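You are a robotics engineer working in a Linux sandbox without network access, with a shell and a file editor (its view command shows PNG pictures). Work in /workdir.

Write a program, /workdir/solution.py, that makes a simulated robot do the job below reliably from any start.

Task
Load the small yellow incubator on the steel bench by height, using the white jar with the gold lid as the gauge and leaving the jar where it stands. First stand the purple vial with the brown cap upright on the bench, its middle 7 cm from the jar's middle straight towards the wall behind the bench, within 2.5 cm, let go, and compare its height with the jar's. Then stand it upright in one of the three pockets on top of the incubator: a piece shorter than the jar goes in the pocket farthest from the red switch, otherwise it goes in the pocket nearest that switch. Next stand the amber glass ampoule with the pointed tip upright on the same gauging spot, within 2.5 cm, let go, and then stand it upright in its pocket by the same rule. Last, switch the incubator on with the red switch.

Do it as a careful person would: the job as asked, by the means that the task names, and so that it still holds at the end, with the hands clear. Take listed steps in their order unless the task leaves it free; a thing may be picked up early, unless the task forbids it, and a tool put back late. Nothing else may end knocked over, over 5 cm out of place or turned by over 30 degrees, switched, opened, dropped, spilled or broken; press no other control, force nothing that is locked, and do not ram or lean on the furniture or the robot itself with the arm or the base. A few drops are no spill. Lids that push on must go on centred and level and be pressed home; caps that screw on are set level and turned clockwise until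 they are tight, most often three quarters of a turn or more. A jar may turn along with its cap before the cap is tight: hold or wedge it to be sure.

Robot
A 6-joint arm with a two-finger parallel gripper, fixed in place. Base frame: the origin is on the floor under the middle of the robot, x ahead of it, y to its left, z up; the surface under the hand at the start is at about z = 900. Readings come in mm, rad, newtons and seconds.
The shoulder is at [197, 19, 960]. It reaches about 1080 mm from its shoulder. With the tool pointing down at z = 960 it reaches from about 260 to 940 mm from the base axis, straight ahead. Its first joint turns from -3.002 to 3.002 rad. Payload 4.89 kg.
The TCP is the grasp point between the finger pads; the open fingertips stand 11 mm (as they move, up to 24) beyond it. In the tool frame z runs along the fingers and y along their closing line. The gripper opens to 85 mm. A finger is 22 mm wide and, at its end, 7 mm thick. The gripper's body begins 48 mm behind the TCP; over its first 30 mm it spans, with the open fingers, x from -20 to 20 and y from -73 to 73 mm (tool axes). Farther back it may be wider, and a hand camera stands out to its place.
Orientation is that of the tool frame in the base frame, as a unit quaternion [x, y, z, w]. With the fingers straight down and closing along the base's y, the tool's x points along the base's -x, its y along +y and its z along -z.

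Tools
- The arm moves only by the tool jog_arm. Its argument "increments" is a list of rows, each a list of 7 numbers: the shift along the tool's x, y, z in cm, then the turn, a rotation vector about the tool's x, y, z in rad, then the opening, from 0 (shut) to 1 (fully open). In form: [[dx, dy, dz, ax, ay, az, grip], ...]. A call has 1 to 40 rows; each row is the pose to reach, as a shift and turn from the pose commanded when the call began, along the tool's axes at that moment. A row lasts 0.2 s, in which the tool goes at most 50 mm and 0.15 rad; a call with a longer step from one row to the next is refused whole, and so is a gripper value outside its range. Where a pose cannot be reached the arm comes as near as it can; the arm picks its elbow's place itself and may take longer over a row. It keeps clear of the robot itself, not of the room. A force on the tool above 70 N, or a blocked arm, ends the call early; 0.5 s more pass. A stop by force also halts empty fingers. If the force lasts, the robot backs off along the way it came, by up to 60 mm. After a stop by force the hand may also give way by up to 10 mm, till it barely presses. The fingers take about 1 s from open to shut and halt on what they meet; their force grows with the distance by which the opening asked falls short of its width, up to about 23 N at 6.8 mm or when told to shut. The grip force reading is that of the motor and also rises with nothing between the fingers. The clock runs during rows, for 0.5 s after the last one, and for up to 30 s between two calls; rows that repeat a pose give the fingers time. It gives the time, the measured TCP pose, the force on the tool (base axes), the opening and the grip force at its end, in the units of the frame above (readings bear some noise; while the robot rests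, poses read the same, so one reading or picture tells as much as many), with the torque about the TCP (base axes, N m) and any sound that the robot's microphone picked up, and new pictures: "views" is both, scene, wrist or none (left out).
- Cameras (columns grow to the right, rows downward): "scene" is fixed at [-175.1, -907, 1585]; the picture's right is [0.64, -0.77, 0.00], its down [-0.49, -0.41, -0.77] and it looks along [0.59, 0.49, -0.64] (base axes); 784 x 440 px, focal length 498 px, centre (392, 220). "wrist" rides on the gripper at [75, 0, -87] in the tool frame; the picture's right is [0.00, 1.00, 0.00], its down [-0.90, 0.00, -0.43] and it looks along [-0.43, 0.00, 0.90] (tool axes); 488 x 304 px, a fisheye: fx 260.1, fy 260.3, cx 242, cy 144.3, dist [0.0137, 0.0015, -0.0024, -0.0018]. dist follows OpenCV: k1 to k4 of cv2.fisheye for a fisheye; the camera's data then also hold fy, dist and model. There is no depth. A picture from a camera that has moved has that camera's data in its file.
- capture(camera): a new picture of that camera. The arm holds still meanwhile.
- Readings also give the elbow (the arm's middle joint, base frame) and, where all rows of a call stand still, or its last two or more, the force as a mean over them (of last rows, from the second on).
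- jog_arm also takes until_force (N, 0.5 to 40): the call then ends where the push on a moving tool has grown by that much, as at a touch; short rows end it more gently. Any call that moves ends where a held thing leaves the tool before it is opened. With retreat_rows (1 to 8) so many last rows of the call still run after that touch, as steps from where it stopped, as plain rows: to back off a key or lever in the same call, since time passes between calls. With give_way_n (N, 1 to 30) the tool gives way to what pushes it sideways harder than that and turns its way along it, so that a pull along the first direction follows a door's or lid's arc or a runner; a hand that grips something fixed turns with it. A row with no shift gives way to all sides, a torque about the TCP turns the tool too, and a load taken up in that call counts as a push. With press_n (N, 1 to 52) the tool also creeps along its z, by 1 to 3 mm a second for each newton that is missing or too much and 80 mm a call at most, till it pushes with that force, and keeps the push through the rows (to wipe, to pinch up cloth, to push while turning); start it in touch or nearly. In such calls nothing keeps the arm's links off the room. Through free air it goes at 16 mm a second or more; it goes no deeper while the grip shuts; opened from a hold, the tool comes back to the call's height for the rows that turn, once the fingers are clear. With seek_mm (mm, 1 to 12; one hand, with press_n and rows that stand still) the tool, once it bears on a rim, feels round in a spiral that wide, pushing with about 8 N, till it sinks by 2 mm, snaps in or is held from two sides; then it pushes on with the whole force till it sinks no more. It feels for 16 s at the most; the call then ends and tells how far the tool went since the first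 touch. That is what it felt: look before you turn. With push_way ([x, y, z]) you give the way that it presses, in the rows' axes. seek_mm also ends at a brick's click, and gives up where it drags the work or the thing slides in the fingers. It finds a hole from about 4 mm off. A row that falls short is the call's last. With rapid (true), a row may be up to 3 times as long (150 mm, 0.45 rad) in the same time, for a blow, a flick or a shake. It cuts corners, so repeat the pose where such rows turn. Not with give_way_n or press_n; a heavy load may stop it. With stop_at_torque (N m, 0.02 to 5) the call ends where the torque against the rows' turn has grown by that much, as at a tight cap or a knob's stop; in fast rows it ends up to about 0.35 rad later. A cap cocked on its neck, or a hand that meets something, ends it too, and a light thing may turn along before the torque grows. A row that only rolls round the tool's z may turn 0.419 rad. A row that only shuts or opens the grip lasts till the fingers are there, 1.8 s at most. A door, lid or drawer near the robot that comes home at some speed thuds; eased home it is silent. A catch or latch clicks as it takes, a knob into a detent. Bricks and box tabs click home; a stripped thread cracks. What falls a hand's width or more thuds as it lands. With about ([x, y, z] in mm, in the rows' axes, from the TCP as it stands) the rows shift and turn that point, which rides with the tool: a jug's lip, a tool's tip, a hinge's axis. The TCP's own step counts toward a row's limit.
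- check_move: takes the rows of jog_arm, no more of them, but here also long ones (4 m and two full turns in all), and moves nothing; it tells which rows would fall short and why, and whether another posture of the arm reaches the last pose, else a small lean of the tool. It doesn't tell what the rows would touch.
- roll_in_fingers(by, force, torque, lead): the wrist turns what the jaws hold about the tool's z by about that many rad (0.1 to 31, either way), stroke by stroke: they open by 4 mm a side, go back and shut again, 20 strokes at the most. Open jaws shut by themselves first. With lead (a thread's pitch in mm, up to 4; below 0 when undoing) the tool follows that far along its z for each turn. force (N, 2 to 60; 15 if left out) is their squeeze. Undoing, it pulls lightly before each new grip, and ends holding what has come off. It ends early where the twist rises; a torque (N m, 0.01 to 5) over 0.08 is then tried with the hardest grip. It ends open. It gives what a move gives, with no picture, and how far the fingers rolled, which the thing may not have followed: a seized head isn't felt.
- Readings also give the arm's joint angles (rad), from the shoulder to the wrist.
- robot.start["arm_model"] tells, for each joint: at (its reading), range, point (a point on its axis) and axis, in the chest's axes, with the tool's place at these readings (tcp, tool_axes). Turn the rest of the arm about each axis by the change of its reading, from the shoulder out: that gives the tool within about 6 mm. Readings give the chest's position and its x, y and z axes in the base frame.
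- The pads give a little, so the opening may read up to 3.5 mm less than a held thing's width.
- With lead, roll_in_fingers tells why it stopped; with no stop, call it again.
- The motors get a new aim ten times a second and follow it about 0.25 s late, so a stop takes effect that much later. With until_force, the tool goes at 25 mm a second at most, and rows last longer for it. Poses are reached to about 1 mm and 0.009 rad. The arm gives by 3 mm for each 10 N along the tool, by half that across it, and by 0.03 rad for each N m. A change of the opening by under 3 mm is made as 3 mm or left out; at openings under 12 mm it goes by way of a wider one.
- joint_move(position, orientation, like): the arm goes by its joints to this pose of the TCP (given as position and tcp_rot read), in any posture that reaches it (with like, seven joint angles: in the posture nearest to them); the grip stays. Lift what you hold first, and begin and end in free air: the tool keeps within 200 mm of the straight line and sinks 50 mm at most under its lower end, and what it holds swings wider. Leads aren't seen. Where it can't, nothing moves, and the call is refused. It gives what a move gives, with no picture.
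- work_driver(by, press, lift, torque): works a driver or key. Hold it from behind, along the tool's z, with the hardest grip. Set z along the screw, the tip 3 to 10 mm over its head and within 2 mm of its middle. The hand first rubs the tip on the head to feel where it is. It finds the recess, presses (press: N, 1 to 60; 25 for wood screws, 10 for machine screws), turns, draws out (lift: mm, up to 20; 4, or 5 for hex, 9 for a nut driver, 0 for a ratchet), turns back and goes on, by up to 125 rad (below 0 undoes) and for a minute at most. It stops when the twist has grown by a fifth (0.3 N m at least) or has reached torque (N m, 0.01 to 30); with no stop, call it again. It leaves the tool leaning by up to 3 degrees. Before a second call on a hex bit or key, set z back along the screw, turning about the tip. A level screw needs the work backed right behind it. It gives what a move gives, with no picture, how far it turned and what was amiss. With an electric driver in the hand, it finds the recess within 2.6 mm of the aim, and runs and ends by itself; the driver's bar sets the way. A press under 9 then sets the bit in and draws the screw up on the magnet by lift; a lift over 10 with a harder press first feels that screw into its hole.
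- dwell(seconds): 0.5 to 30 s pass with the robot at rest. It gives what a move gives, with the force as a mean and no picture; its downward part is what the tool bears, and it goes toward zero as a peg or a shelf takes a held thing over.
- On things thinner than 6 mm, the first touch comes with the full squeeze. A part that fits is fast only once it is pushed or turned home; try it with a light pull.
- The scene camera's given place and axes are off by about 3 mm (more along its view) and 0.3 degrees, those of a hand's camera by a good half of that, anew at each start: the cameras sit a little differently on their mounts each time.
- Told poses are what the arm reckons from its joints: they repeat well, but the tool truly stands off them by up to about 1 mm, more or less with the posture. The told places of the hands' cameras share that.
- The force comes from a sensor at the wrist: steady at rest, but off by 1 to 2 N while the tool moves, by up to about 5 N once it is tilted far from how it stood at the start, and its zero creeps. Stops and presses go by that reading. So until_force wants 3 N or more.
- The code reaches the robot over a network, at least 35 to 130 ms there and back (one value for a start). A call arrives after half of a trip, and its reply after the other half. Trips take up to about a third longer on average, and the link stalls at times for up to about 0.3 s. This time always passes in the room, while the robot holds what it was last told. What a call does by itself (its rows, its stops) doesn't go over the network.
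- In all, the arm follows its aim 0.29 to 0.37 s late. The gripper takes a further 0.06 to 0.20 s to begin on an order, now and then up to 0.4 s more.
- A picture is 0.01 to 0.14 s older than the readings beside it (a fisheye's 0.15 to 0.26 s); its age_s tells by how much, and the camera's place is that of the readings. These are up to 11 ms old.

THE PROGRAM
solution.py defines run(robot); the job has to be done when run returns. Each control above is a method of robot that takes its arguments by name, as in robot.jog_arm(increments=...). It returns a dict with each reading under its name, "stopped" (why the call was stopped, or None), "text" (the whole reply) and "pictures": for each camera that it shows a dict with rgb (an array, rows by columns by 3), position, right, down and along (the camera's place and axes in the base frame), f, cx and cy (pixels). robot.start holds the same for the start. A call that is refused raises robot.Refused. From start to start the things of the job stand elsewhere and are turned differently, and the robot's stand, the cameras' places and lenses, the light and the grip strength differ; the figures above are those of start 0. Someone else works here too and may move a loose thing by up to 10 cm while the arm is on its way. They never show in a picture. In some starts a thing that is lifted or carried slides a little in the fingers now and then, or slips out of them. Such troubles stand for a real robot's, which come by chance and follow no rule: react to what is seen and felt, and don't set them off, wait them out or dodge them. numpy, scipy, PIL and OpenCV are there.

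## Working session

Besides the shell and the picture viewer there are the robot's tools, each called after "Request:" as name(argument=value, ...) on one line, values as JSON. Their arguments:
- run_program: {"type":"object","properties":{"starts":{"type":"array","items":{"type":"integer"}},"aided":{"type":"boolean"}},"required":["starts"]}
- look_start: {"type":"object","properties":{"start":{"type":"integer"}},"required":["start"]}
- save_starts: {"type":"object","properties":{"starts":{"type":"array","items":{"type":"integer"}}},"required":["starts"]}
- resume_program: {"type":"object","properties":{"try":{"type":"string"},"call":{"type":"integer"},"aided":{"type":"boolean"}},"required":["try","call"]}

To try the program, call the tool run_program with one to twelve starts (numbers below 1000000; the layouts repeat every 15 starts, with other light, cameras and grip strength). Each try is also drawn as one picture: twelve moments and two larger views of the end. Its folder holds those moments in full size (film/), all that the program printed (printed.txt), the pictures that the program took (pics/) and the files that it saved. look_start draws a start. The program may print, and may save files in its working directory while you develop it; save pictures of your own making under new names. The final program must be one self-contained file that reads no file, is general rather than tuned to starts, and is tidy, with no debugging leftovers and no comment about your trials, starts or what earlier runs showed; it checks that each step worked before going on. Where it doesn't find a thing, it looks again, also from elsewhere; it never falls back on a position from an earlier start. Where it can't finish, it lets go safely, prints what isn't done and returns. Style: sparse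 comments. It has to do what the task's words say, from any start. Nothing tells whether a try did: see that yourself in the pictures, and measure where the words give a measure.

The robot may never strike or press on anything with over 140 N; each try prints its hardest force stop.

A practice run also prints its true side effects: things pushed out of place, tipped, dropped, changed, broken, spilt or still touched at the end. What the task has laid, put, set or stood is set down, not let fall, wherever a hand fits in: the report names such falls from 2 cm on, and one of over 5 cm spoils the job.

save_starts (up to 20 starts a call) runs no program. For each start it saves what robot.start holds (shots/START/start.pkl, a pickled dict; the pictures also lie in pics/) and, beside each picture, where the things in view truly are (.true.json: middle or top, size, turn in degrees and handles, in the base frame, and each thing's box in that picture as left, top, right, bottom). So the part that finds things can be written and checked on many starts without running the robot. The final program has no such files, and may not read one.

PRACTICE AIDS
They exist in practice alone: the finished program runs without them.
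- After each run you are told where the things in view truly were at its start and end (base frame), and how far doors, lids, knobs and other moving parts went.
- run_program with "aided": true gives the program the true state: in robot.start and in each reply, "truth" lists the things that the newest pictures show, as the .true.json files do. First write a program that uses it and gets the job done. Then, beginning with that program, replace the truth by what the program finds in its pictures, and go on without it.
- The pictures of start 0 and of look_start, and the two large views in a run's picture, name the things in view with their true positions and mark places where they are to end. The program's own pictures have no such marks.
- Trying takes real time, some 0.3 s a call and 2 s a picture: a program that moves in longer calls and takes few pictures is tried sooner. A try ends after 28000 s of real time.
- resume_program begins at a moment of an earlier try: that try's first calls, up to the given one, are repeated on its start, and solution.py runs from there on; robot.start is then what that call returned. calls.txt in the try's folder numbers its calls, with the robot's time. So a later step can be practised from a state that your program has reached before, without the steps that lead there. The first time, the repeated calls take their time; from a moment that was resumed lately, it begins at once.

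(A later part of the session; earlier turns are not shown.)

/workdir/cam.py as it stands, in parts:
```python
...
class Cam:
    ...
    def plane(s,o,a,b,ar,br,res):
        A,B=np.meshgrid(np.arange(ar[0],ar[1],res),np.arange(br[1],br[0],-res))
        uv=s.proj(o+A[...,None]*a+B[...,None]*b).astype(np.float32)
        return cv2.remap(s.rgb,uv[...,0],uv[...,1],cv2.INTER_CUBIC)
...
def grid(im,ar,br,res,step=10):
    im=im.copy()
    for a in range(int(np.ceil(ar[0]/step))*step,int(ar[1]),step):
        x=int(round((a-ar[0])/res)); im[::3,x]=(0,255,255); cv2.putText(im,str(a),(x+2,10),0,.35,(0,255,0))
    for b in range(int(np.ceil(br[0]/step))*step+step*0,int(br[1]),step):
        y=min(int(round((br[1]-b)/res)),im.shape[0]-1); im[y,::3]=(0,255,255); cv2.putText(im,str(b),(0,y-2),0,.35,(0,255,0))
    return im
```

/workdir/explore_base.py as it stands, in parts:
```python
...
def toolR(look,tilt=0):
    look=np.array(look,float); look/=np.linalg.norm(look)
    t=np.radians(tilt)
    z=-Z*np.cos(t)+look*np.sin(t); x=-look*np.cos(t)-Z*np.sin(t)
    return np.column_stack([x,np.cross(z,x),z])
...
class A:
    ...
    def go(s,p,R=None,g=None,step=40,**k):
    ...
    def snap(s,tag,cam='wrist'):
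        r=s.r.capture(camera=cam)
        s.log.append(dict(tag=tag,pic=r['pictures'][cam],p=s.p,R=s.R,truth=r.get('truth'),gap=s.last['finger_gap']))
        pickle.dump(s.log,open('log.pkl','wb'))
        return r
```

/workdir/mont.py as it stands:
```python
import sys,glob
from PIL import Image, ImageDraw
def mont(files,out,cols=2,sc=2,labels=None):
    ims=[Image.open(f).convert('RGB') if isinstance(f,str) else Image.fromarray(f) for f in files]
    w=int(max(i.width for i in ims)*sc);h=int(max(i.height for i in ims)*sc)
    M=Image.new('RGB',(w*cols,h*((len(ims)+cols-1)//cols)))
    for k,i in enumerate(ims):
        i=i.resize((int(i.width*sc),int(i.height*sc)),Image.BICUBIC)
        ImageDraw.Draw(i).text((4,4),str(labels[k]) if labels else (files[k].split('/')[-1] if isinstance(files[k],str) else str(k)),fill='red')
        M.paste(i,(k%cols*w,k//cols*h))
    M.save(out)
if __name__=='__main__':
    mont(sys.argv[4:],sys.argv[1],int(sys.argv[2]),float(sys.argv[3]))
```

View /workdir/v/b.png

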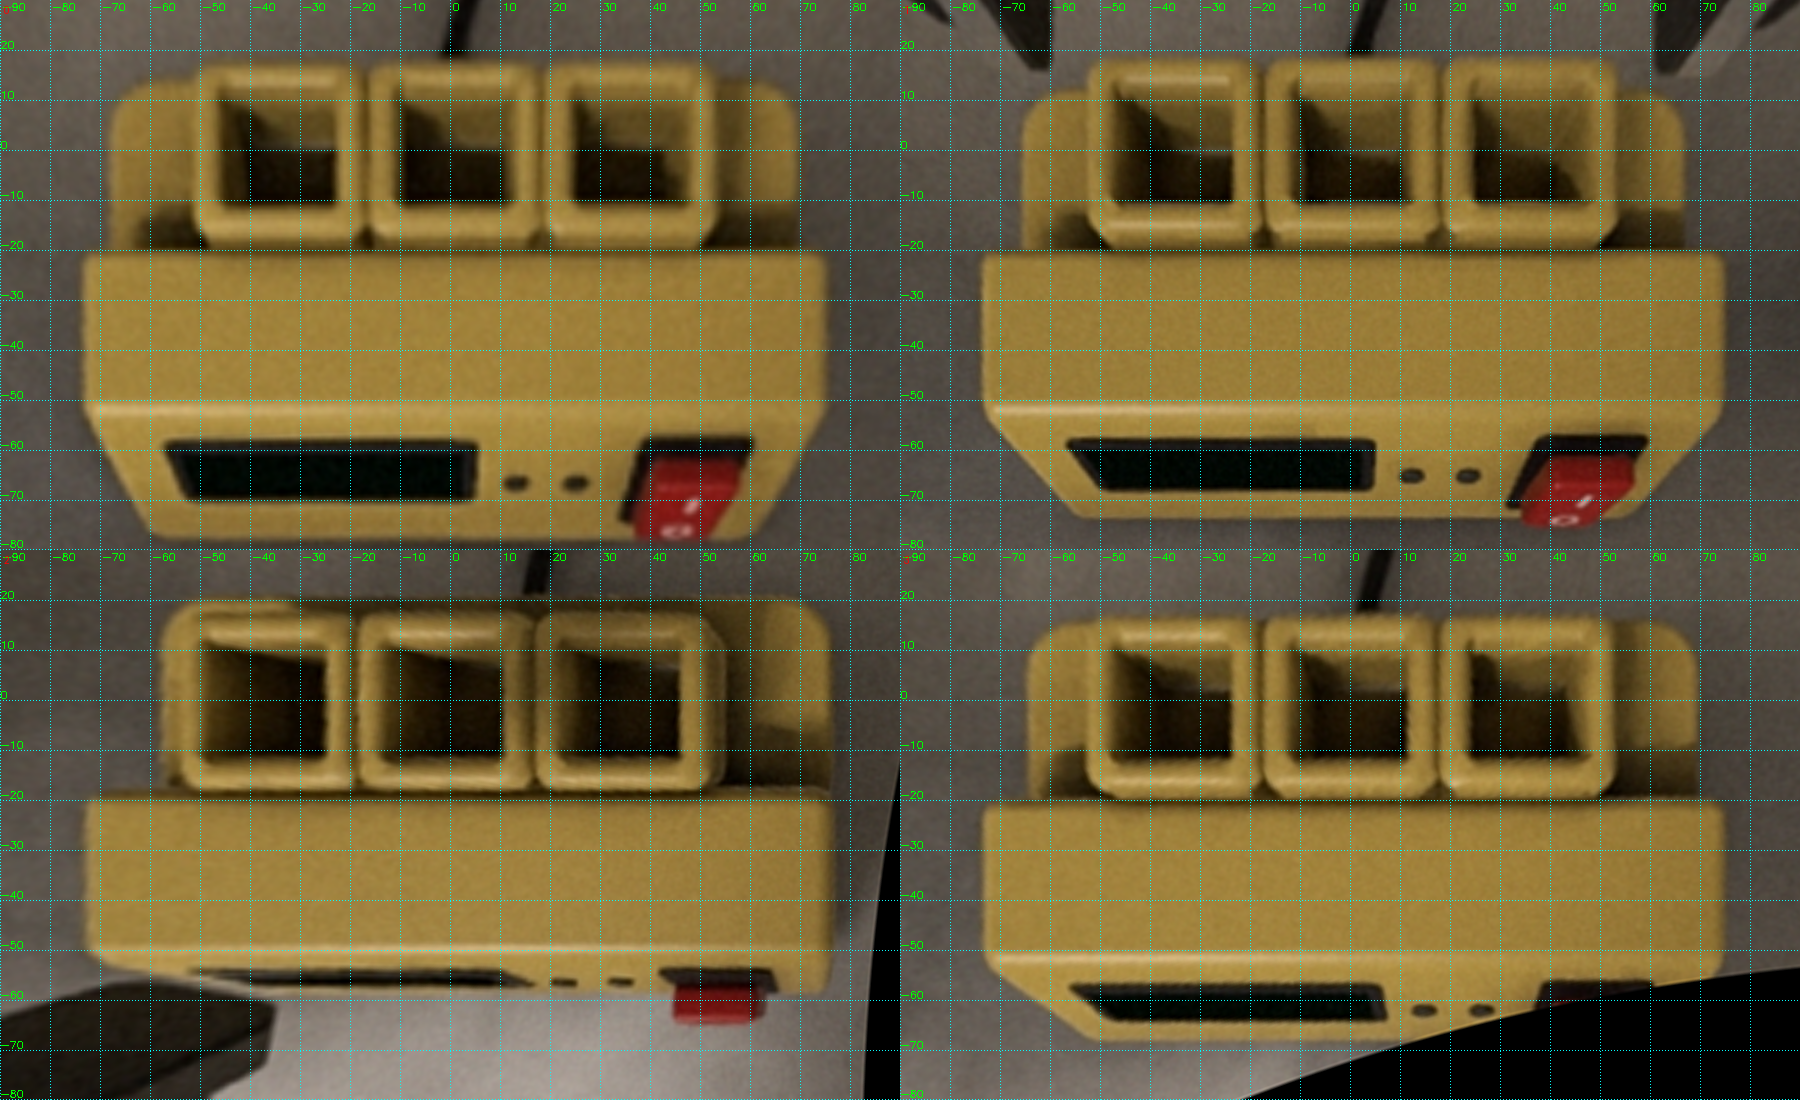

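```bash
cd /workdir; cp explore_base.py solution.py; cat >> solution.py <<'E'
TIP=23.5
def run(robot):
    a=A(robot); T={}
    def look(tag):
        r=a.snap(tag)
        for t in r['truth']: T[t['name']]=t
        for t in r['truth']:
            if t['name'] in('spore test vial','lifting ampoule'): print('   ',tag,t['name'],t['centre'],t['tilt'],t['foot_top_z'])
    def grip(g):
        a.g=g; a.last=robot.jog_arm(increments=[[0,0,0,0,0,0,g]]*2); print('grip',a.last['finger_gap'],a.last['grasp_force'],a.last['contact_force'],a.last['position'])
    def pos(n):
        t=T[n]; return np.array([*t.get('centre',t.get('top'))[:2],900.])
    def tcp(foot,h,R): return foot+Z*h-R[:,2]*TIP
    for t in robot.start['truth']: T[t['name']]=t
    inc=pos('test incubator left pocket')-34*U
    a.go(inc-290*W+20*U+Z*330,toolR(W,0)); look('over')
    a.go(inc-290*W+200*U+Z*330,toolR(W,0)); look('over2')
    a.go(inc-50*W+Z*170,toolR(W,8)); look('inc')
    a.go(inc-10*W+Z*115,toolR(W,8)); look('inc2')
    a.go(inc-200*W+Z*170,toolR(W,8))
    for n,h1,h2,pk in(('spore test vial',26,27,'test incubator left pocket'),('lifting ampoule',10,22,'test incubator right pocket')):
        R=toolR(W,18)
        a.go(tcp(pos(n),130,R),R,.5); look('far')
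        a.go(tcp(pos(n),70,R),R); look('near')
        p=pos(n)
        a.go(tcp(p,70,R),R)
        a.go(tcp(p,h1,R),R,step=15); look('at')
        grip(0); look('gripped')
        a.go(tcp(p,h1+75,R),R,step=20); look('lifted')
        jar=pos('jar of firming cream')
        a.go(tcp(jar+50*W,h1+75,R),R); look('overjar')
        jar=pos('jar of firming cream'); g=jar+70*W
        a.go(tcp(g,h1+15,R),R,step=20); look('overspot')
        a.go(tcp(g,h1-4,R),R,step=2,until_force=3)
        grip(.45); look('released')
        a.go(tcp(g,85,R),R,step=20); look('gauge0')
        R2=toolR(-U,35)
        a.go(tcp(jar+45*W+40*U,85,R2),R2,1); look('gauge1')
        R=toolR(W,8)
        a.go(tcp(pos(n),75,R),R,.5); look('near2')
        p=pos(n)
        a.go(tcp(p,h2,R),R,step=15)
        grip(0); look('gripped2')
        a.go(tcp(p,h2+80,R),R,step=20)
        q=pos(pk)
        a.go(tcp(q,h2+80,R),R); look('overpocket')
        a.go(tcp(q,h2+40,R),R,step=2,until_force=3)
        look('inpocket')
        grip(.4)
        a.go(tcp(q,125,R),R,step=15); look('placed')
        a.go(tcp(q-200*W,150,R),R)
    R=toolR(W,35); nrm=-.91*W+.41*Z
    c=inc-50*U-68*W+Z*51
    corner=R[:,2]*24-R[:,0]*11
    a.go(c+nrm*40+Z*40-corner,R,0); look('sw0')
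    a.go(c+nrm*15-corner,R,0); look('sw1')
    r=a.go(c-nrm*8-corner,R,0,step=1,until_force=12); print(r['text']); look('sw2')
    print(T['test incubator power switch'])
    a.go(c+nrm*40+Z*40-corner,R,0); look('sw3')
    a.go(c+nrm*60+Z*140-corner,R,1); look('sw4')
E
```

```text
(no output)
```

Request:
run_program(starts=[0], aided=true)

```text
start 0: the program ran to its end; ended at 120 s after 91 calls; force stops 0; side effects: none; picture: runs/003_start0/film.png
truly, at the start (base frame, mm): spore test vial middle [333.0, -428.0, 924.0], turned -89.0 degrees; sterilizing bench top top [523.0, -226.0, 900.0], turned -135.0 degrees; test incubator left pocket top [441.0, -690.0, 945.0], turned -135.0 degrees; lifting ampoule middle [513.0, -322.0, 928.0], turned -132.0 degrees; test incubator right pocket top [393.0, -738.0, 945.0], turned -135.0 degrees; test incubator power switch middle [335.0, -703.0, 942.0], turned to -7.0 degrees (shut -7.0, open 7.0); steam sterilizer dip tube middle [552.0, -495.0, 1034.0], slid to -0.0 (shut 0.0, open 110.0); steam sterilizer program dial middle [584.0, -301.0, 1050.0], turned to 0.0 degrees (shut 0.0, open 60.0); lid of the jar of firming cream middle [106.0, -672.0, 948.0], turned 135.0 degrees; sterilizer feed cup middle [552.0, -495.0, 945.0], turned 135.0 degrees; jar of firming cream middle [106.0, -672.0, 925.0], turned 135.0 degrees; steam sterilizer start button middle [592.0, -309.0, 960.0], slid to -0.0 (shut 0.0, open 3.0); steam sterilizer door bolt middle [652.0, -235.0, 1135.0], slid to 0.0 (shut 0.0, open 30.0); test incubator middle [401.0, -698.0, 933.0], turned -135.0 degrees
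truly, at the end (base frame, mm): spore test vial middle [442.0, -693.0, 969.0], turned -86.0 degrees; sterilizing bench top top [523.0, -226.0, 900.0], turned -135.0 degrees; test incubator left pocket top [443.0, -691.0, 945.0], turned -133.0 degrees; lifting ampoule middle [396.0, -740.0, 973.0], turned -128.0 degrees; test incubator right pocket top [396.0, -740.0, 945.0], turned -133.0 degrees; test incubator power switch middle [337.0, -707.0, 942.0], turned to -7.0 degrees (shut -7.0, open 7.0); test incubator middle [403.0, -700.0, 933.0], turned -133.0 degrees; lid of the jar of firming cream middle [106.0, -672.0, 948.0], turned 135.0 degrees; jar of firming cream middle [106.0, -672.0, 925.0], turned 135.0 degrees; water still lid middle [231.0, -956.0, 1140.0], turned to -0.0 degrees (shut 0.0, open 100.0); steam sterilizer dip tube middle [552.0, -495.0, 1034.0], slid to -0.0 (shut 0.0, open 110.0); water still middle [230.0, -951.0, 1005.0], turned -135.0 degrees; water still start button middle [133.0, -908.0, 935.0], slid to -0.0 (shut 0.0, open 3.0); sterilizer feed cup middle [552.0, -495.0, 945.0], turned 135.0 degrees; test incubator cord middle [530.0, -853.0, 920.0]; test incubator plug middle [606.0, -931.0, 1022.0], turned -135.0 degrees
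truly, parts that move: test incubator power switch turns from -7 (shut) to 7 (open) degrees: -7 at the start, -7 to -6.6 on the way, -7 at the end; steam sterilizer dip tube slides from 0 (shut) to 110 (open) mm: -0 at the start, -0 to -0 on the way, -0 at the end; steam sterilizer program dial turns from 0 (shut) to 60 (open) degrees: 0 at the start, 0 to 0 on the way, 0 at the end; steam sterilizer start button slides from 0 (shut) to 3 (open) mm: -0 at the start, -0 to -0 on the way, -0 at the end; steam sterilizer door bolt slides from 0 (shut) to 30 (open) mm: 0 at the start, 0 to 0 on the way, 0 at the end; water still lid turns from 0 (shut) to 100 (open) degrees: -0 at the start, -0 to -0 on the way, -0 at the end; sterilizing bench fourth stack top drawer slides from 0 (shut) to 359 (open) mm: 0 at the start, 0 to 0 on the way, 0 at the end; water still start button slides from 0 (shut) to 3 (open) mm: -0 at the start, -0 to -0 on the way, -0 at the end
0, -737.0, 1007.0] 0 [979.0, 1035.0]
go [ 390.7 -735.7  985.3] [390.8, -735.1, 992.5] stopped in row 18: the force on the tool changed by as much as was asked; the commanded pose now lies on the row's line, as far along as the tool got [0.4, 0.6, 0.6] 16.1 22.5
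    inpocket spore test vial [441.0, -692.0, 969.0] 0 [945.0, 993.0]
    inpocket lifting ampoule [393.0, -738.0, 975.0] 0 [947.0, 1003.0]
grip 34.5 0.1 [0.7, 0.3, 0.6] [390.9, -735.2, 992.5]
go [ 390.7 -735.7 1048.3] [390.4, -735.8, 1047.7] None [0.8, 1.1, 0.3] 34.5 0.0
    placed spore test vial [441.0, -692.0, 969.0] 0 [945.0, 993.0]
    placed lifting ampoule [393.0, -738.0, 973.0] 0 [945.0, 1001.0]
go [ 249.3 -594.3 1073.3] [249.1, -594.9, 1073.7] None [0.5, 0.2, 1.0] 34.5 0.2
go [ 291.7 -659.5 1020.8] [291.6, -659.2, 1021.5] None [0.3, 0.5, 1.0] 0.0 19.0
    sw0 spore test vial [441.0, -692.0, 969.0] 0 [945.0, 993.0]
    sw0 lifting ampoule [393.0, -738.0, 973.0] 0 [945.0, 1001.0]
go [ 307.8 -675.6  970.5] [307.8, -675.9, 970.0] None [0.3, 0.3, 0.3] 0.0 18.3
    sw1 spore test vial [441.0, -692.0, 969.0] 0 [945.0, 993.0]
    sw1 lifting ampoule [393.0, -738.0, 973.0] 0 [945.0, 1001.0]
go [ 322.6 -690.4  961.1] [321.4, -689.6, 963.9] None [-4.6, 3.4, 5.1] 0.0 13.4
time: 117.0
position: [321.4, -689.6, 963.9]
tcp_rot: [0.364, 0.882, -0.114, 0.277]
contact_force: [-4.6, 3.4, 5.1]
mean force: [-4.6, 3.32, 5.25]
moment: [-0.03, -0.07, 0.01]
finger_gap: 0.0
grasp_force: 13.4
joint angles: [-1.522, 0.461, 0.0, 1.719, 2.656, 1.176, -0.642]
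elbow: [75.8, -188.0, 1341.1]
joints allow a turn about the tool's z of: [3.665, -2.269]
chest position: [-0.2, 0.2, 959.9]
chest axes: [[1.0, 0.0, 0.0002], [0.0, 1.0, -0.0002], [-0.0002, 0.0002, 1.0]]
    sw2 spore test vial [442.0, -693.0, 969.0] 0 [945.0, 993.0]
    sw2 lifting ampoule [396.0, -740.0, 973.0] 0 [945.0, 1001.0]
{'name': 'test incubator power switch', 'centre': [337.0, -707.0, 942.0], 'handles': [[335.0, -705.0, 943.0]], 'moves': 'turns', 'axis': [0.68, 0.73, 0.0], 'pivot': [338.0, -708.0, 942.0], 'now': -6.6, 'shut_open': [-7.0, 7.0]}
go [ 291.7 -659.5 1020.8] [293.3, -660.3, 1017.6] None [-0.7, 0.6, 0.5] 0.0 18.6
    sw3 spore test vial [442.0, -693.0, 969.0] 0 [945.0, 993.0]
    sw3 lifting ampoule [396.0, -740.0, 973.0] 0 [945.0, 1001.0]
go [ 278.8 -646.6 1129. ] [278.9, -646.1, 1129.7] None [-0.1, 0.5, -0.2] 85.1 0.1
    sw4 spore test vial [442.0, -693.0, 969.0] 0 [945.0, 993.0]
    sw4 lifting ampoule [396.0, -740.0, 973.0] 0 [945.0, 1001.0]
```

```bash
cd /workdir; cut -c1-190 runs/003_start0/printed.txt | head -112; cat > show.py <<'E'
import pickle,sys
from mont import mont
L=pickle.load(open(sys.argv[1]+'/log.pkl','rb'))
idx=eval(sys.argv[2])
mont([L[i]['pic']['rgb'] for i in idx],'v/a.png',int(sys.argv[3]),float(sys.argv[4]),[f"{i} {L[i]['tag']}" for i in idx])
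print(len(L))
E
python3 show.py runs/003_start0 "list(range(4,18))+list(range(18,32))+[32,33,34,35]" 4 1
```

```text
go [ 226.  -494.8 1230. ] [226.2, -494.6, 1230.0] None [0.0, 0.8, 0.6] 85.1 0.1
    over spore test vial [333.0, -428.0, 924.0] 0 [900.0, 948.0]
    over lifting ampoule [513.0, -322.0, 928.0] 0 [900.0, 956.0]
go [ 353.3 -367.6 1230. ] [354.2, -368.2, 1230.8] None [-0.5, 0.3, 1.0] 85.1 0.1
    over2 spore test vial [333.0, -428.0, 924.0] 0 [900.0, 948.0]
    over2 lifting ampoule [513.0, -322.0, 928.0] 0 [900.0, 956.0]
go [ 381.6 -678.7 1070. ] [380.5, -679.1, 1069.0] None [0.0, 1.4, 0.8] 85.1 0.1
    inc spore test vial [333.0, -428.0, 924.0] 0 [900.0, 948.0]
    inc lifting ampoule [513.0, -322.0, 928.0] 0 [900.0, 956.0]
go [ 409.9 -707.  1015. ] [410.0, -706.9, 1014.9] None [0.4, 0.7, 1.0] 85.1 0.0
    inc2 spore test vial [333.0, -428.0, 924.0] 0 [900.0, 948.0]
    inc2 lifting ampoule [513.0, -322.0, 928.0] 0 [900.0, 956.0]
go [ 275.5 -572.6 1070. ] [275.5, -572.6, 1070.9] None [0.0, 0.8, 0.8] 85.1 0.1
go [ 327.9 -422.9 1052.3] [327.7, -422.3, 1052.2] None [0.2, 0.1, 0.5] 42.8 0.1
    far spore test vial [333.0, -428.0, 924.0] 0 [900.0, 948.0]
    far lifting ampoule [513.0, -322.0, 928.0] 0 [900.0, 956.0]
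go [ 327.9 -422.9  992.3] [328.3, -423.1, 993.1] None [-0.2, 1.1, 1.6] 42.8 0.1
    near spore test vial [333.0, -428.0, 924.0] 0 [900.0, 948.0]
    near lifting ampoule [513.0, -322.0, 928.0] 0 [900.0, 956.0]
go [ 327.9 -422.9  992.3] [328.0, -422.8, 991.8] None [-0.2, 0.5, 0.5] 42.8 0.1
go [ 327.9 -422.9  948.3] [327.6, -422.8, 948.0] None [-0.2, -0.3, 0.4] 42.8 0.0
    at spore test vial [333.0, -428.0, 924.0] 0 [900.0, 948.0]
    at lifting ampoule [513.0, -322.0, 928.0] 0 [900.0, 956.0]
grip 16.8 23.4 [-0.1, -0.3, 0.4] [327.6, -422.8, 948.1]
    gripped spore test vial [333.0, -428.0, 924.0] 1 [900.0, 948.0]
    gripped lifting ampoule [513.0, -322.0, 928.0] 0 [900.0, 956.0]
go [ 327.9 -422.9 1023.3] [328.2, -422.1, 1023.9] None [0.6, 0.1, 0.0] 16.8 23.0
    lifted spore test vial [333.0, -427.0, 1000.0] 0 [976.0, 1024.0]
    lifted lifting ampoule [513.0, -322.0, 928.0] 0 [900.0, 956.0]
go [ 136.2 -702.2 1023.3] [135.9, -703.4, 1022.0] None [0.2, 1.0, 0.3] 16.8 23.4
    overjar spore test vial [141.0, -708.0, 998.0] 1 [974.0, 1022.0]
    overjar lifting ampoule [513.0, -322.0, 928.0] 0 [900.0, 956.0]
go [ 150.4 -716.4  963.3] [150.6, -715.7, 963.5] None [0.3, 0.4, 0.9] 16.8 22.5
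    overspot spore test vial [156.0, -721.0, 940.0] 0 [916.0, 964.0]
    overspot lifting ampoule [513.0, -322.0, 928.0] 0 [900.0, 956.0]
go [ 150.4 -716.4  944.3] [150.7, -716.0, 948.1] stopped in row 10: the force on the tool changed by as much as was asked; the commanded pose now lies on the row's line, as far along as the 
grip 38.4 0.1 [0.1, 1.1, 1.0] [150.7, -716.0, 948.1]
    released spore test vial [156.0, -721.0, 924.0] 0 [900.0, 948.0]
    released lifting ampoule [513.0, -322.0, 928.0] 0 [900.0, 956.0]
go [ 150.4 -716.4 1007.3] [149.9, -716.9, 1007.5] None [0.4, 0.4, 0.5] 38.4 0.1
    gauge0 spore test vial [156.0, -721.0, 924.0] 0 [900.0, 948.0]
    gauge0 lifting ampoule [513.0, -322.0, 928.0] 0 [900.0, 956.0]
go [ 175.6 -666.  1004.3] [175.7, -666.3, 1003.9] None [0.3, -0.1, 0.3] 85.1 0.1
    gauge1 spore test vial [156.0, -721.0, 924.0] 0 [900.0, 948.0]
    gauge1 lifting ampoule [513.0, -322.0, 928.0] 0 [900.0, 956.0]
go [ 153.7 -718.7  998.3] [153.9, -718.6, 998.7] None [-0.2, 1.1, 0.6] 42.8 0.0
    near2 spore test vial [156.0, -721.0, 924.0] 0 [900.0, 948.0]
    near2 lifting ampoule [513.0, -322.0, 928.0] 0 [900.0, 956.0]
go [ 153.7 -718.7  950.3] [153.7, -718.1, 949.6] None [0.4, 1.0, 0.8] 42.8 0.1
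grip 16.8 22.5 [0.0, 1.0, 0.8] [153.8, -718.1, 949.7]
    gripped2 spore test vial [156.0, -721.0, 924.0] 1 [900.0, 948.0]
    gripped2 lifting ampoule [513.0, -322.0, 928.0] 0 [900.0, 956.0]
go [ 153.7 -718.7 1030.3] [153.5, -719.3, 1030.0] None [0.4, 0.7, -0.1] 16.8 23.0
go [ 438.7 -687.7 1030.3] [438.8, -686.8, 1030.3] None [-0.3, 0.1, 0.9] 16.8 22.6
    overpocket spore test vial [441.0, -690.0, 1005.0] 0 [981.0, 1029.0]
    overpocket lifting ampoule [513.0, -322.0, 928.0] 0 [900.0, 956.0]
go [ 438.7 -687.7  990.3] [438.5, -689.0, 994.8] stopped in row 22: the force on the tool changed by as much as was asked; the commanded pose now lies on the row's line, as far along as the 
    inpocket spore test vial [441.0, -692.0, 969.0] 1 [945.0, 993.0]
    inpocket lifting ampoule [513.0, -322.0, 928.0] 0 [900.0, 956.0]
grip 34.5 0.1 [0.2, 1.1, 1.3] [438.5, -689.0, 994.9]
go [ 438.7 -687.7 1048.3] [438.5, -687.1, 1047.9] None [0.7, 1.0, 0.5] 34.5 0.0
    placed spore test vial [441.0, -692.0, 969.0] 0 [945.0, 993.0]
    placed lifting ampoule [513.0, -322.0, 928.0] 0 [900.0, 956.0]
go [ 297.3 -546.3 1073.3] [298.3, -546.3, 1073.7] None [0.7, 0.8, 0.6] 34.5 0.1
go [ 507.9 -316.9 1052.3] [506.6, -316.0, 1052.8] None [0.2, 1.0, 1.7] 42.3 0.1
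    far spore test vial [441.0, -692.0, 969.0] 0 [945.0, 993.0]
    far lifting ampoule [513.0, -322.0, 928.0] 0 [900.0, 956.0]
go [ 507.9 -316.9  992.3] [508.6, -316.6, 991.9] None [0.4, 0.1, 1.0] 42.3 0.1
    near spore test vial [441.0, -692.0, 969.0] 0 [945.0, 993.0]
    near lifting ampoule [513.0, -322.0, 928.0] 0 [900.0, 956.0]
go [ 507.9 -316.9  992.3] [507.6, -317.2, 993.1] None [0.5, 0.5, 1.5] 42.3 0.0
go [ 507.9 -316.9  932.3] [507.8, -317.3, 932.0] None [0.2, -0.9, 0.6] 42.3 0.1
    at spore test vial [441.0, -692.0, 969.0] 0 [945.0, 993.0]
    at lifting ampoule [513.0, -322.0, 928.0] 0 [900.0, 956.0]
grip 16.1 22.6 [-0.1, -0.7, 1.0] [507.9, -317.3, 932.1]
    gripped spore test vial [441.0, -692.0, 969.0] 0 [945.0, 993.0]
    gripped lifting ampoule [513.0, -323.0, 928.0] 0 [900.0, 956.0]
go [ 507.9 -316.9 1007.3] [507.6, -316.9, 1007.3] None [0.4, 0.4, 0.2] 16.1 22.9
    lifted spore test vial [441.0, -692.0, 969.0] 0 [945.0, 993.0]
    lifted lifting ampoule [513.0, -323.0, 1003.0] 0 [975.0, 1031.0]
go [ 136.2 -702.2 1007.3] [135.4, -701.7, 1005.5] None [0.6, 0.6, 0.5] 16.1 22.8
    overjar spore test vial [441.0, -692.0, 969.0] 0 [945.0, 993.0]
    overjar lifting ampoule [141.0, -707.0, 1001.0] 1 [973.0, 1029.0]
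go [ 150.4 -716.4  947.3] [151.1, -716.3, 947.0] None [0.0, 0.8, 0.4] 16.1 23.0
    overspot spore test vial [441.0, -692.0, 969.0] 0 [945.0, 993.0]
    overspot lifting ampoule [156.0, -722.0, 943.0] 0 [915.0, 971.0]
go [ 150.4 -716.4  928.3] [150.5, -716.7, 932.4] stopped in row 10: the force on the tool changed by as much as was asked; the commanded pose now lies on the row's line, as far along as the 
grip 38.9 0.0 [0.5, -0.5, 1.2] [150.5, -716.6, 932.4]
    released spore test vial [441.0, -692.0, 969.0] 0 [945.0, 993.0]
    released lifting ampoule [156.0, -722.0, 928.0] 0 [900.0, 956.0]
go [ 150.4 -716.4 1007.3] [150.1, -715.6, 1006.8] None [0.4, 1.1, 0.4] 38.9 0.0
    gauge0 spore test vial [441.0, -692.0, 969.0] 0 [945.0, 993.0]
    gauge0 lifting ampoule [156.0, -722.0, 928.0] 0 [900.0, 956.0]
go [ 175.6 -666.  1004.3] [175.5, -666.4, 1005.0] None [0.1, -0.5, 1.2] 85.1 0.1
    gauge1 spore test vial [441.0, -692.0, 969.0] 0 [945.0, 993.0]
    gauge1 lifting ampoule [156.0, -722.0, 928.0] 0 [900.0, 956.0]
go [ 153.7 -719.7  998.3] [152.8, -719.2, 997.5] None [0.2, 0.9, 1.0] 42.8 0.1
    near2 spore test vial [441.0, -692.0, 969.0] 0 [945.0, 993.0]
    near2 lifting ampoule [156.0, -722.0, 928.0] 0 [900.0, 956.0]
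go [ 153.7 -719.7  945.3] [153.7, -719.6, 945.2] None [0.3, 0.4, 1.7] 42.8 0.1
grip 16.1 23.2 [0.1, 0.1, 2.0] [153.7, -719.6, 945.3]
    gripped2 spore test vial [441.0, -692.0, 969.0] 0 [945.0, 993.0]
    gripped2 lifting ampoule [156.0, -722.0, 928.0] 0 [900.0, 956.0]
go [ 153.7 -719.7 1025.3] [154.4, -720.1, 1025.2] None [0.5, 1.1, 0.3] 16.1 22.4
go [ 390.7 -735.7 1025.3] [390.8, -734.4, 1024.9] None [0.5, 0.2, -0.3] 16.1 22.1
    overpocket spore test vial [441.0, -692.0, 969.0] 0 [945.0, 993.0]
    overpocket lifting ampoule [393.0, -737.0, 1007.0] 0 [979.0, 1035.0]
go [ 390.7 -735.7  985.3] [390.8, -735.1, 992.5] stopped in row 18: the force on the tool changed by as much as was asked; the commanded pose now lies on the row's line, as far along as the 
    inpocket spore test vial [441.0, -692.0, 969.0] 0 [945.0, 993.0]
    inpocket lifting ampoule [393.0, -738.0, 975.0] 0 [947.0, 1003.0]
grip 34.5 0.1 [0.7, 0.3, 0.6] [390.9, -735.2, 992.5]
go [ 390.7 -735.7 1048.3] [390.4, -735.8, 1047.7] None [0.8, 1.1, 0.3] 34.5 0.0
39
```

View /workdir/v/a.png

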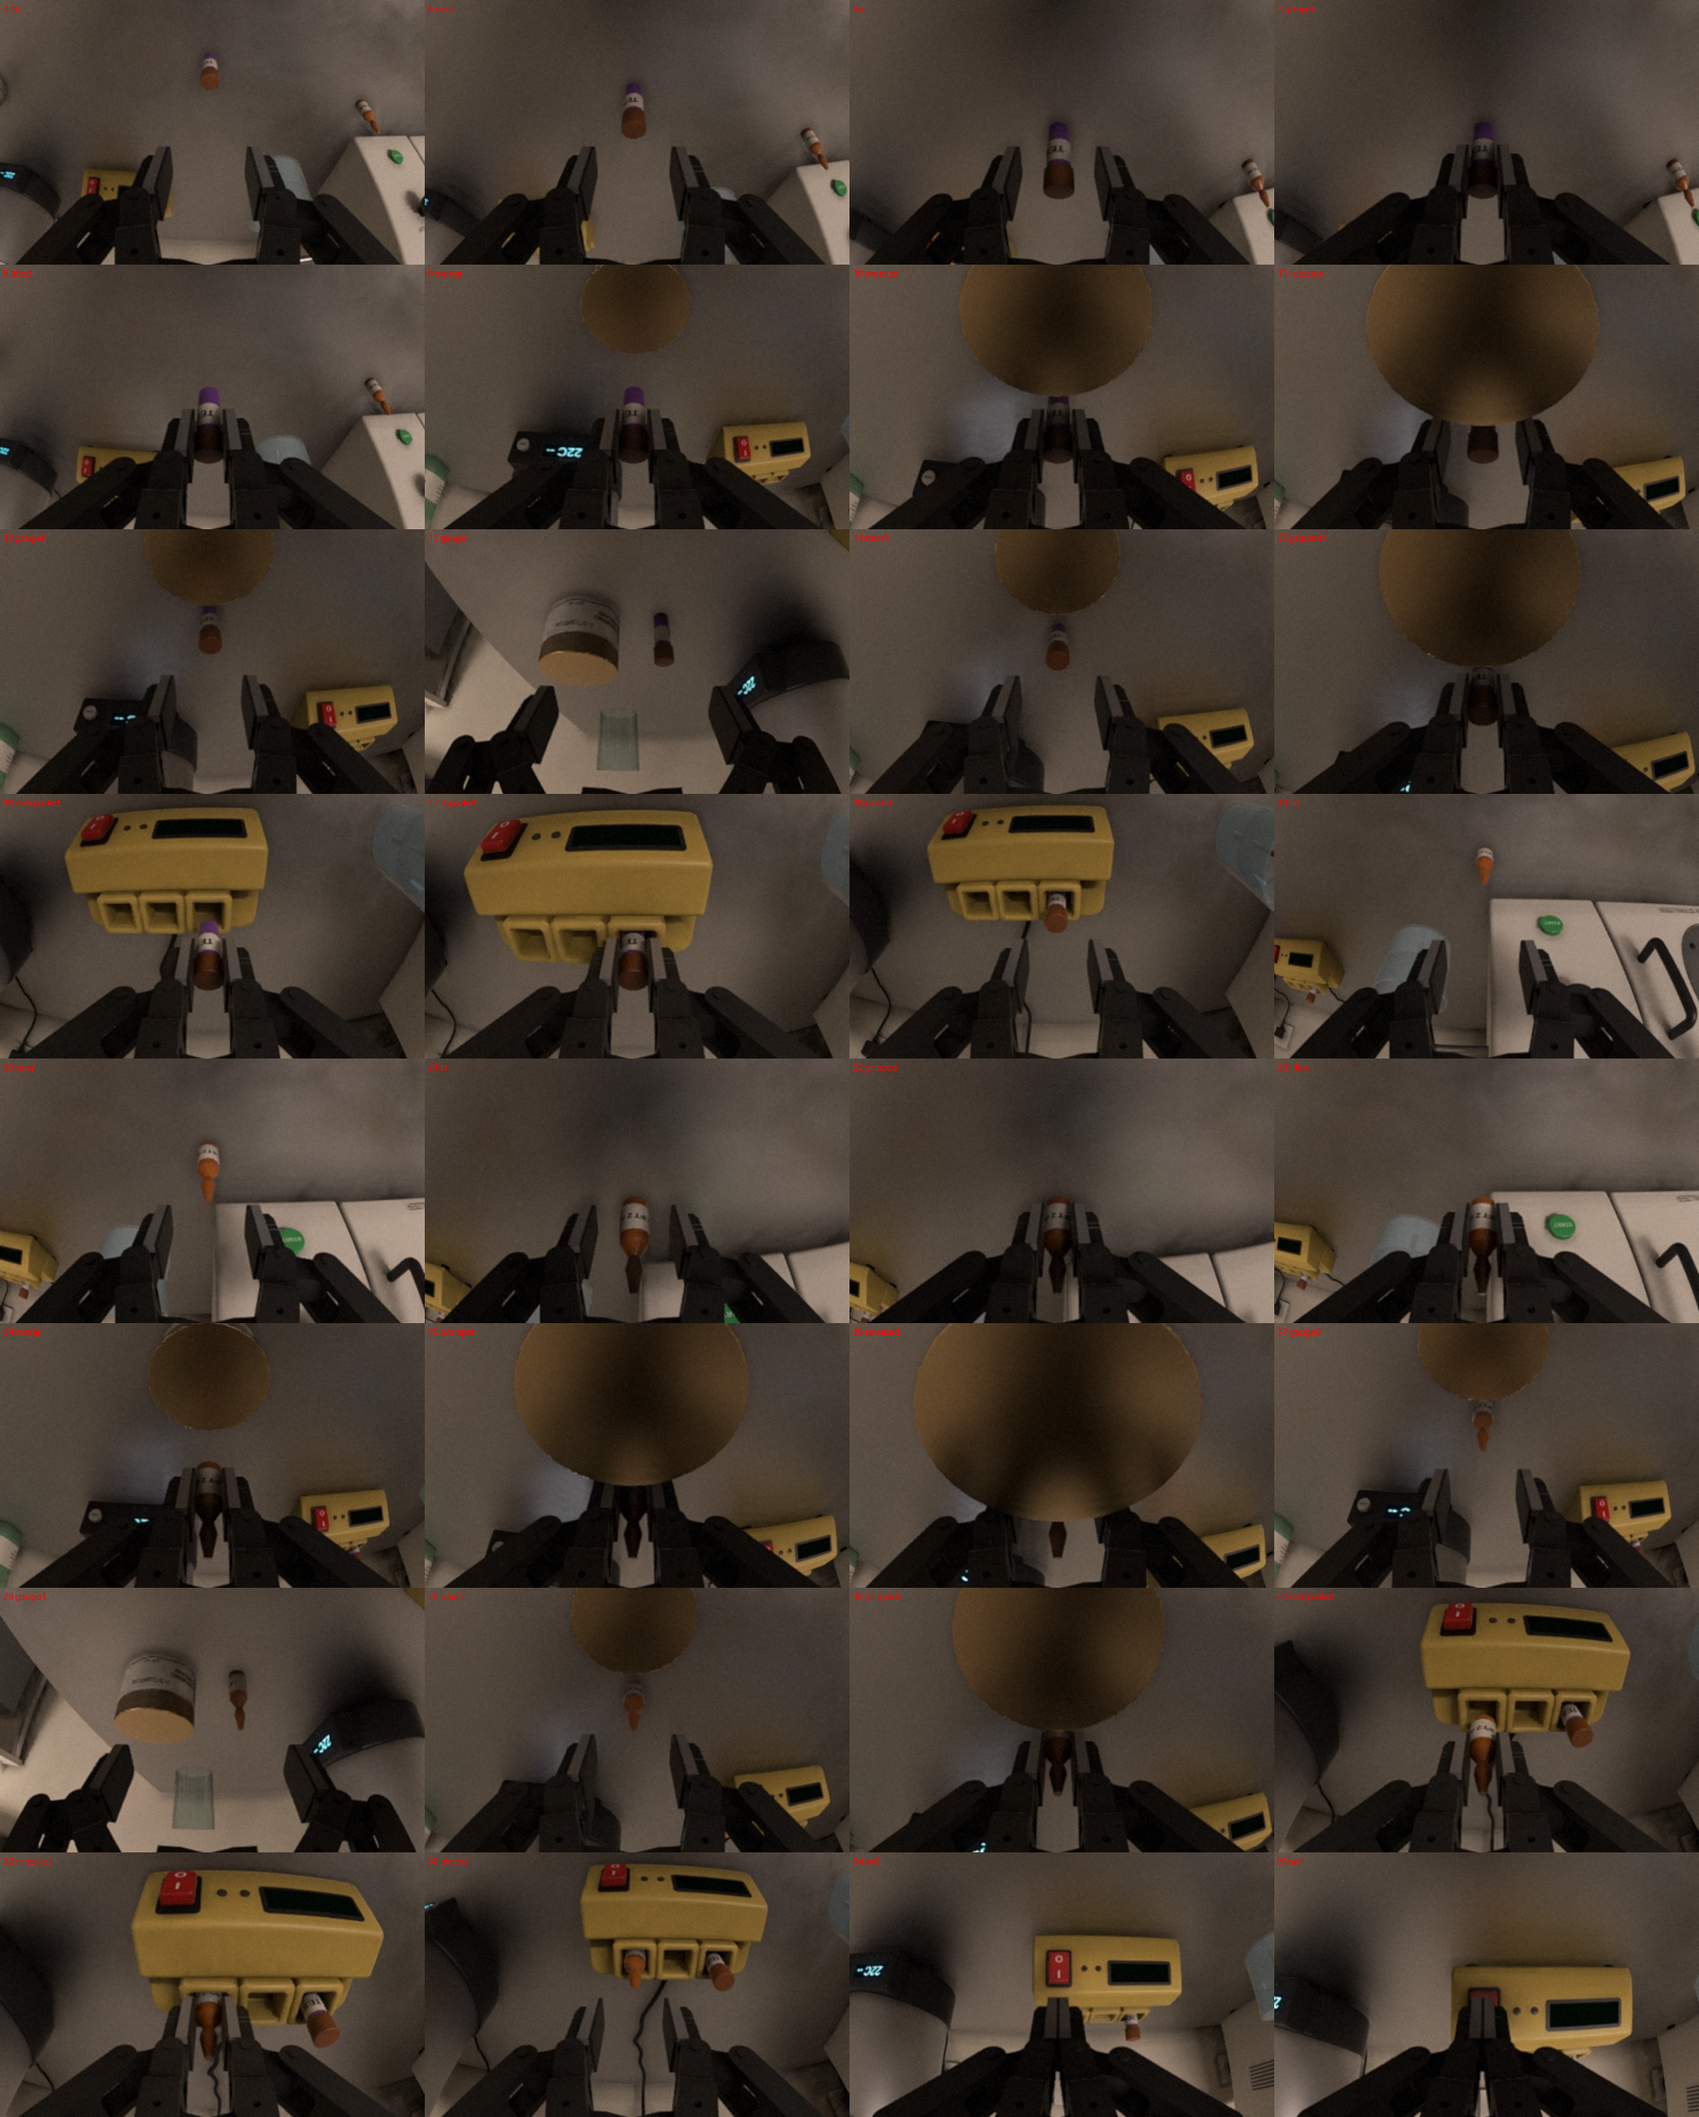

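```bash
cd /workdir; cat > m3.py <<'E'
from cam import *
from mont import mont
L=pickle.load(open('runs/003_start0/log.pkl','rb')); C={l['tag']:Cam(l['pic']) for l in L}
L=pickle.load(open('runs/002_start4/log.pkl','rb')); D={l['tag']:Cam(l['pic']) for l in L}
t=np.radians(25); n=-W*np.cos(t)+Z*np.sin(t); s=W*np.sin(t)+Z*np.cos(t)
ims=[]
for d in (0,4,8):
  for c,o in [(C[k],np.array([336,-704,942.])) for k in('over','inc','inc2','sw0','sw1')]+[(D[k],np.array([371.6,-739.2,942.])) for k in('inc3','inc4')]:
    ims.append(grid(c.plane(o+n*d,-U,s,(-20,20),(-25,30),.15),(-20,20),(-25,30),.15,5))
mont(ims,'v/b.png',7,1)
E
python3 m3.py
```

```text
(no output)
```

View /workdir/v/b.png

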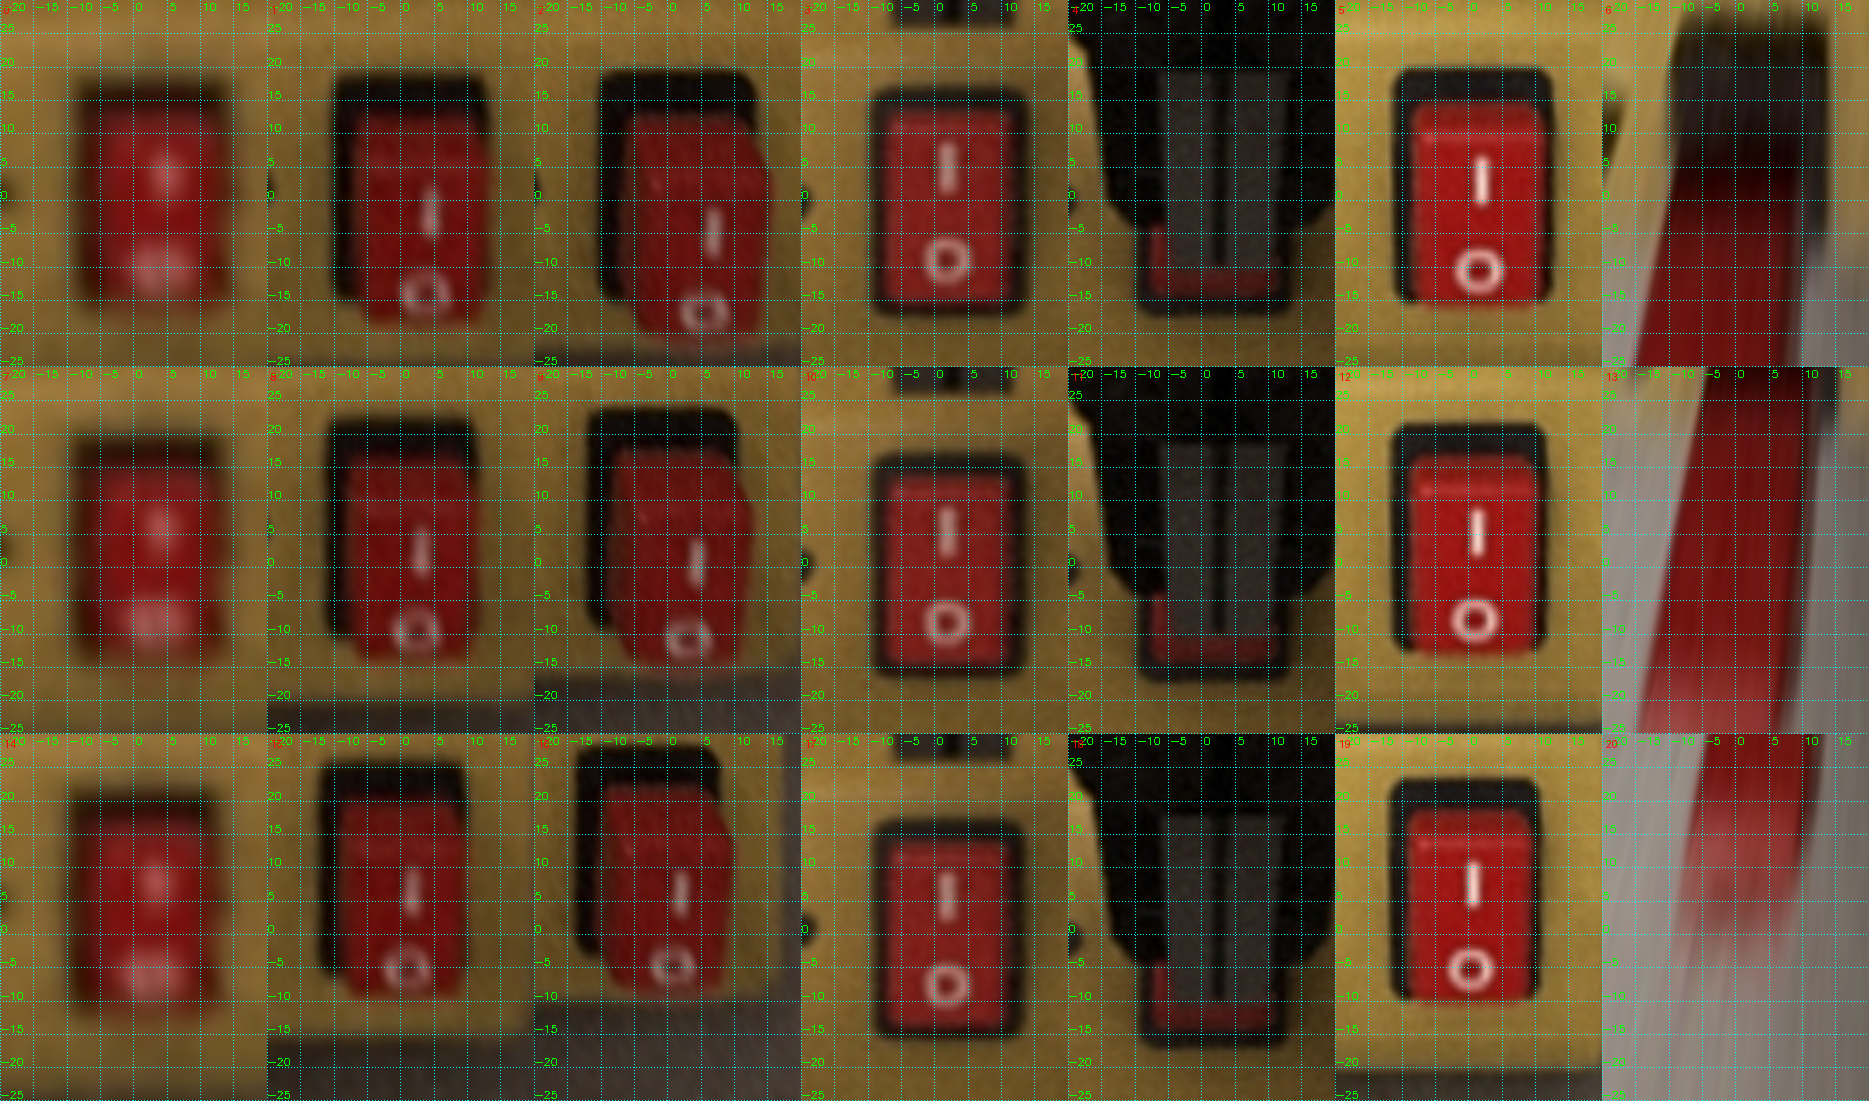

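```bash
cd /workdir; cp solution.py aided1.py; cp explore_base.py solution.py; cat >> solution.py <<'E'
def run(robot):
    a=A(robot); T={}
    def look(tag):
        r=a.snap(tag)
        for t in r['truth']: T[t['name']]=t
    for t in robot.start['truth']: T[t['name']]=t
    inc=np.array([*T['test incubator left pocket']['top'][:2],900])-34*U
    a.go(inc-290*W+20*U+Z*330,toolR(W,0))
    piv=np.array(T['test incubator power switch']['pivot'])
    R=toolR(W,45); e=piv-1.1*W+15.4*Z
    pt=R[:,2]*24-R[:,0]*5
    d=R[:,2]
    a.go(e-d*50-pt,R,0); look('sw0')
    a.go(e-d*5-pt,R,0,step=10); look('sw1')
    p0=a.p; f0=np.array(a.last['contact_force'])
    for i in range(22):
        a.last=robot.jog_arm(increments=[[0,0,.1,0,0,0,0]]*3)
        f=np.array(a.last['contact_force'])-f0
        print(i,round((a.p-p0)@d,1),round((a.p-p0)@R[:,0],1),np.round([f@W,f@U,f[2]],1),a.last['grasp_force'],[l for l in a.last['text'].split('\n') if 'sound' in l or 'click' in l])
        if np.linalg.norm(f)>18: break
    print(list(a.last))
    look('sw2')
    a.go(e-d*50-pt,R,0); look('sw3')
E
```

```text
(no output)
```

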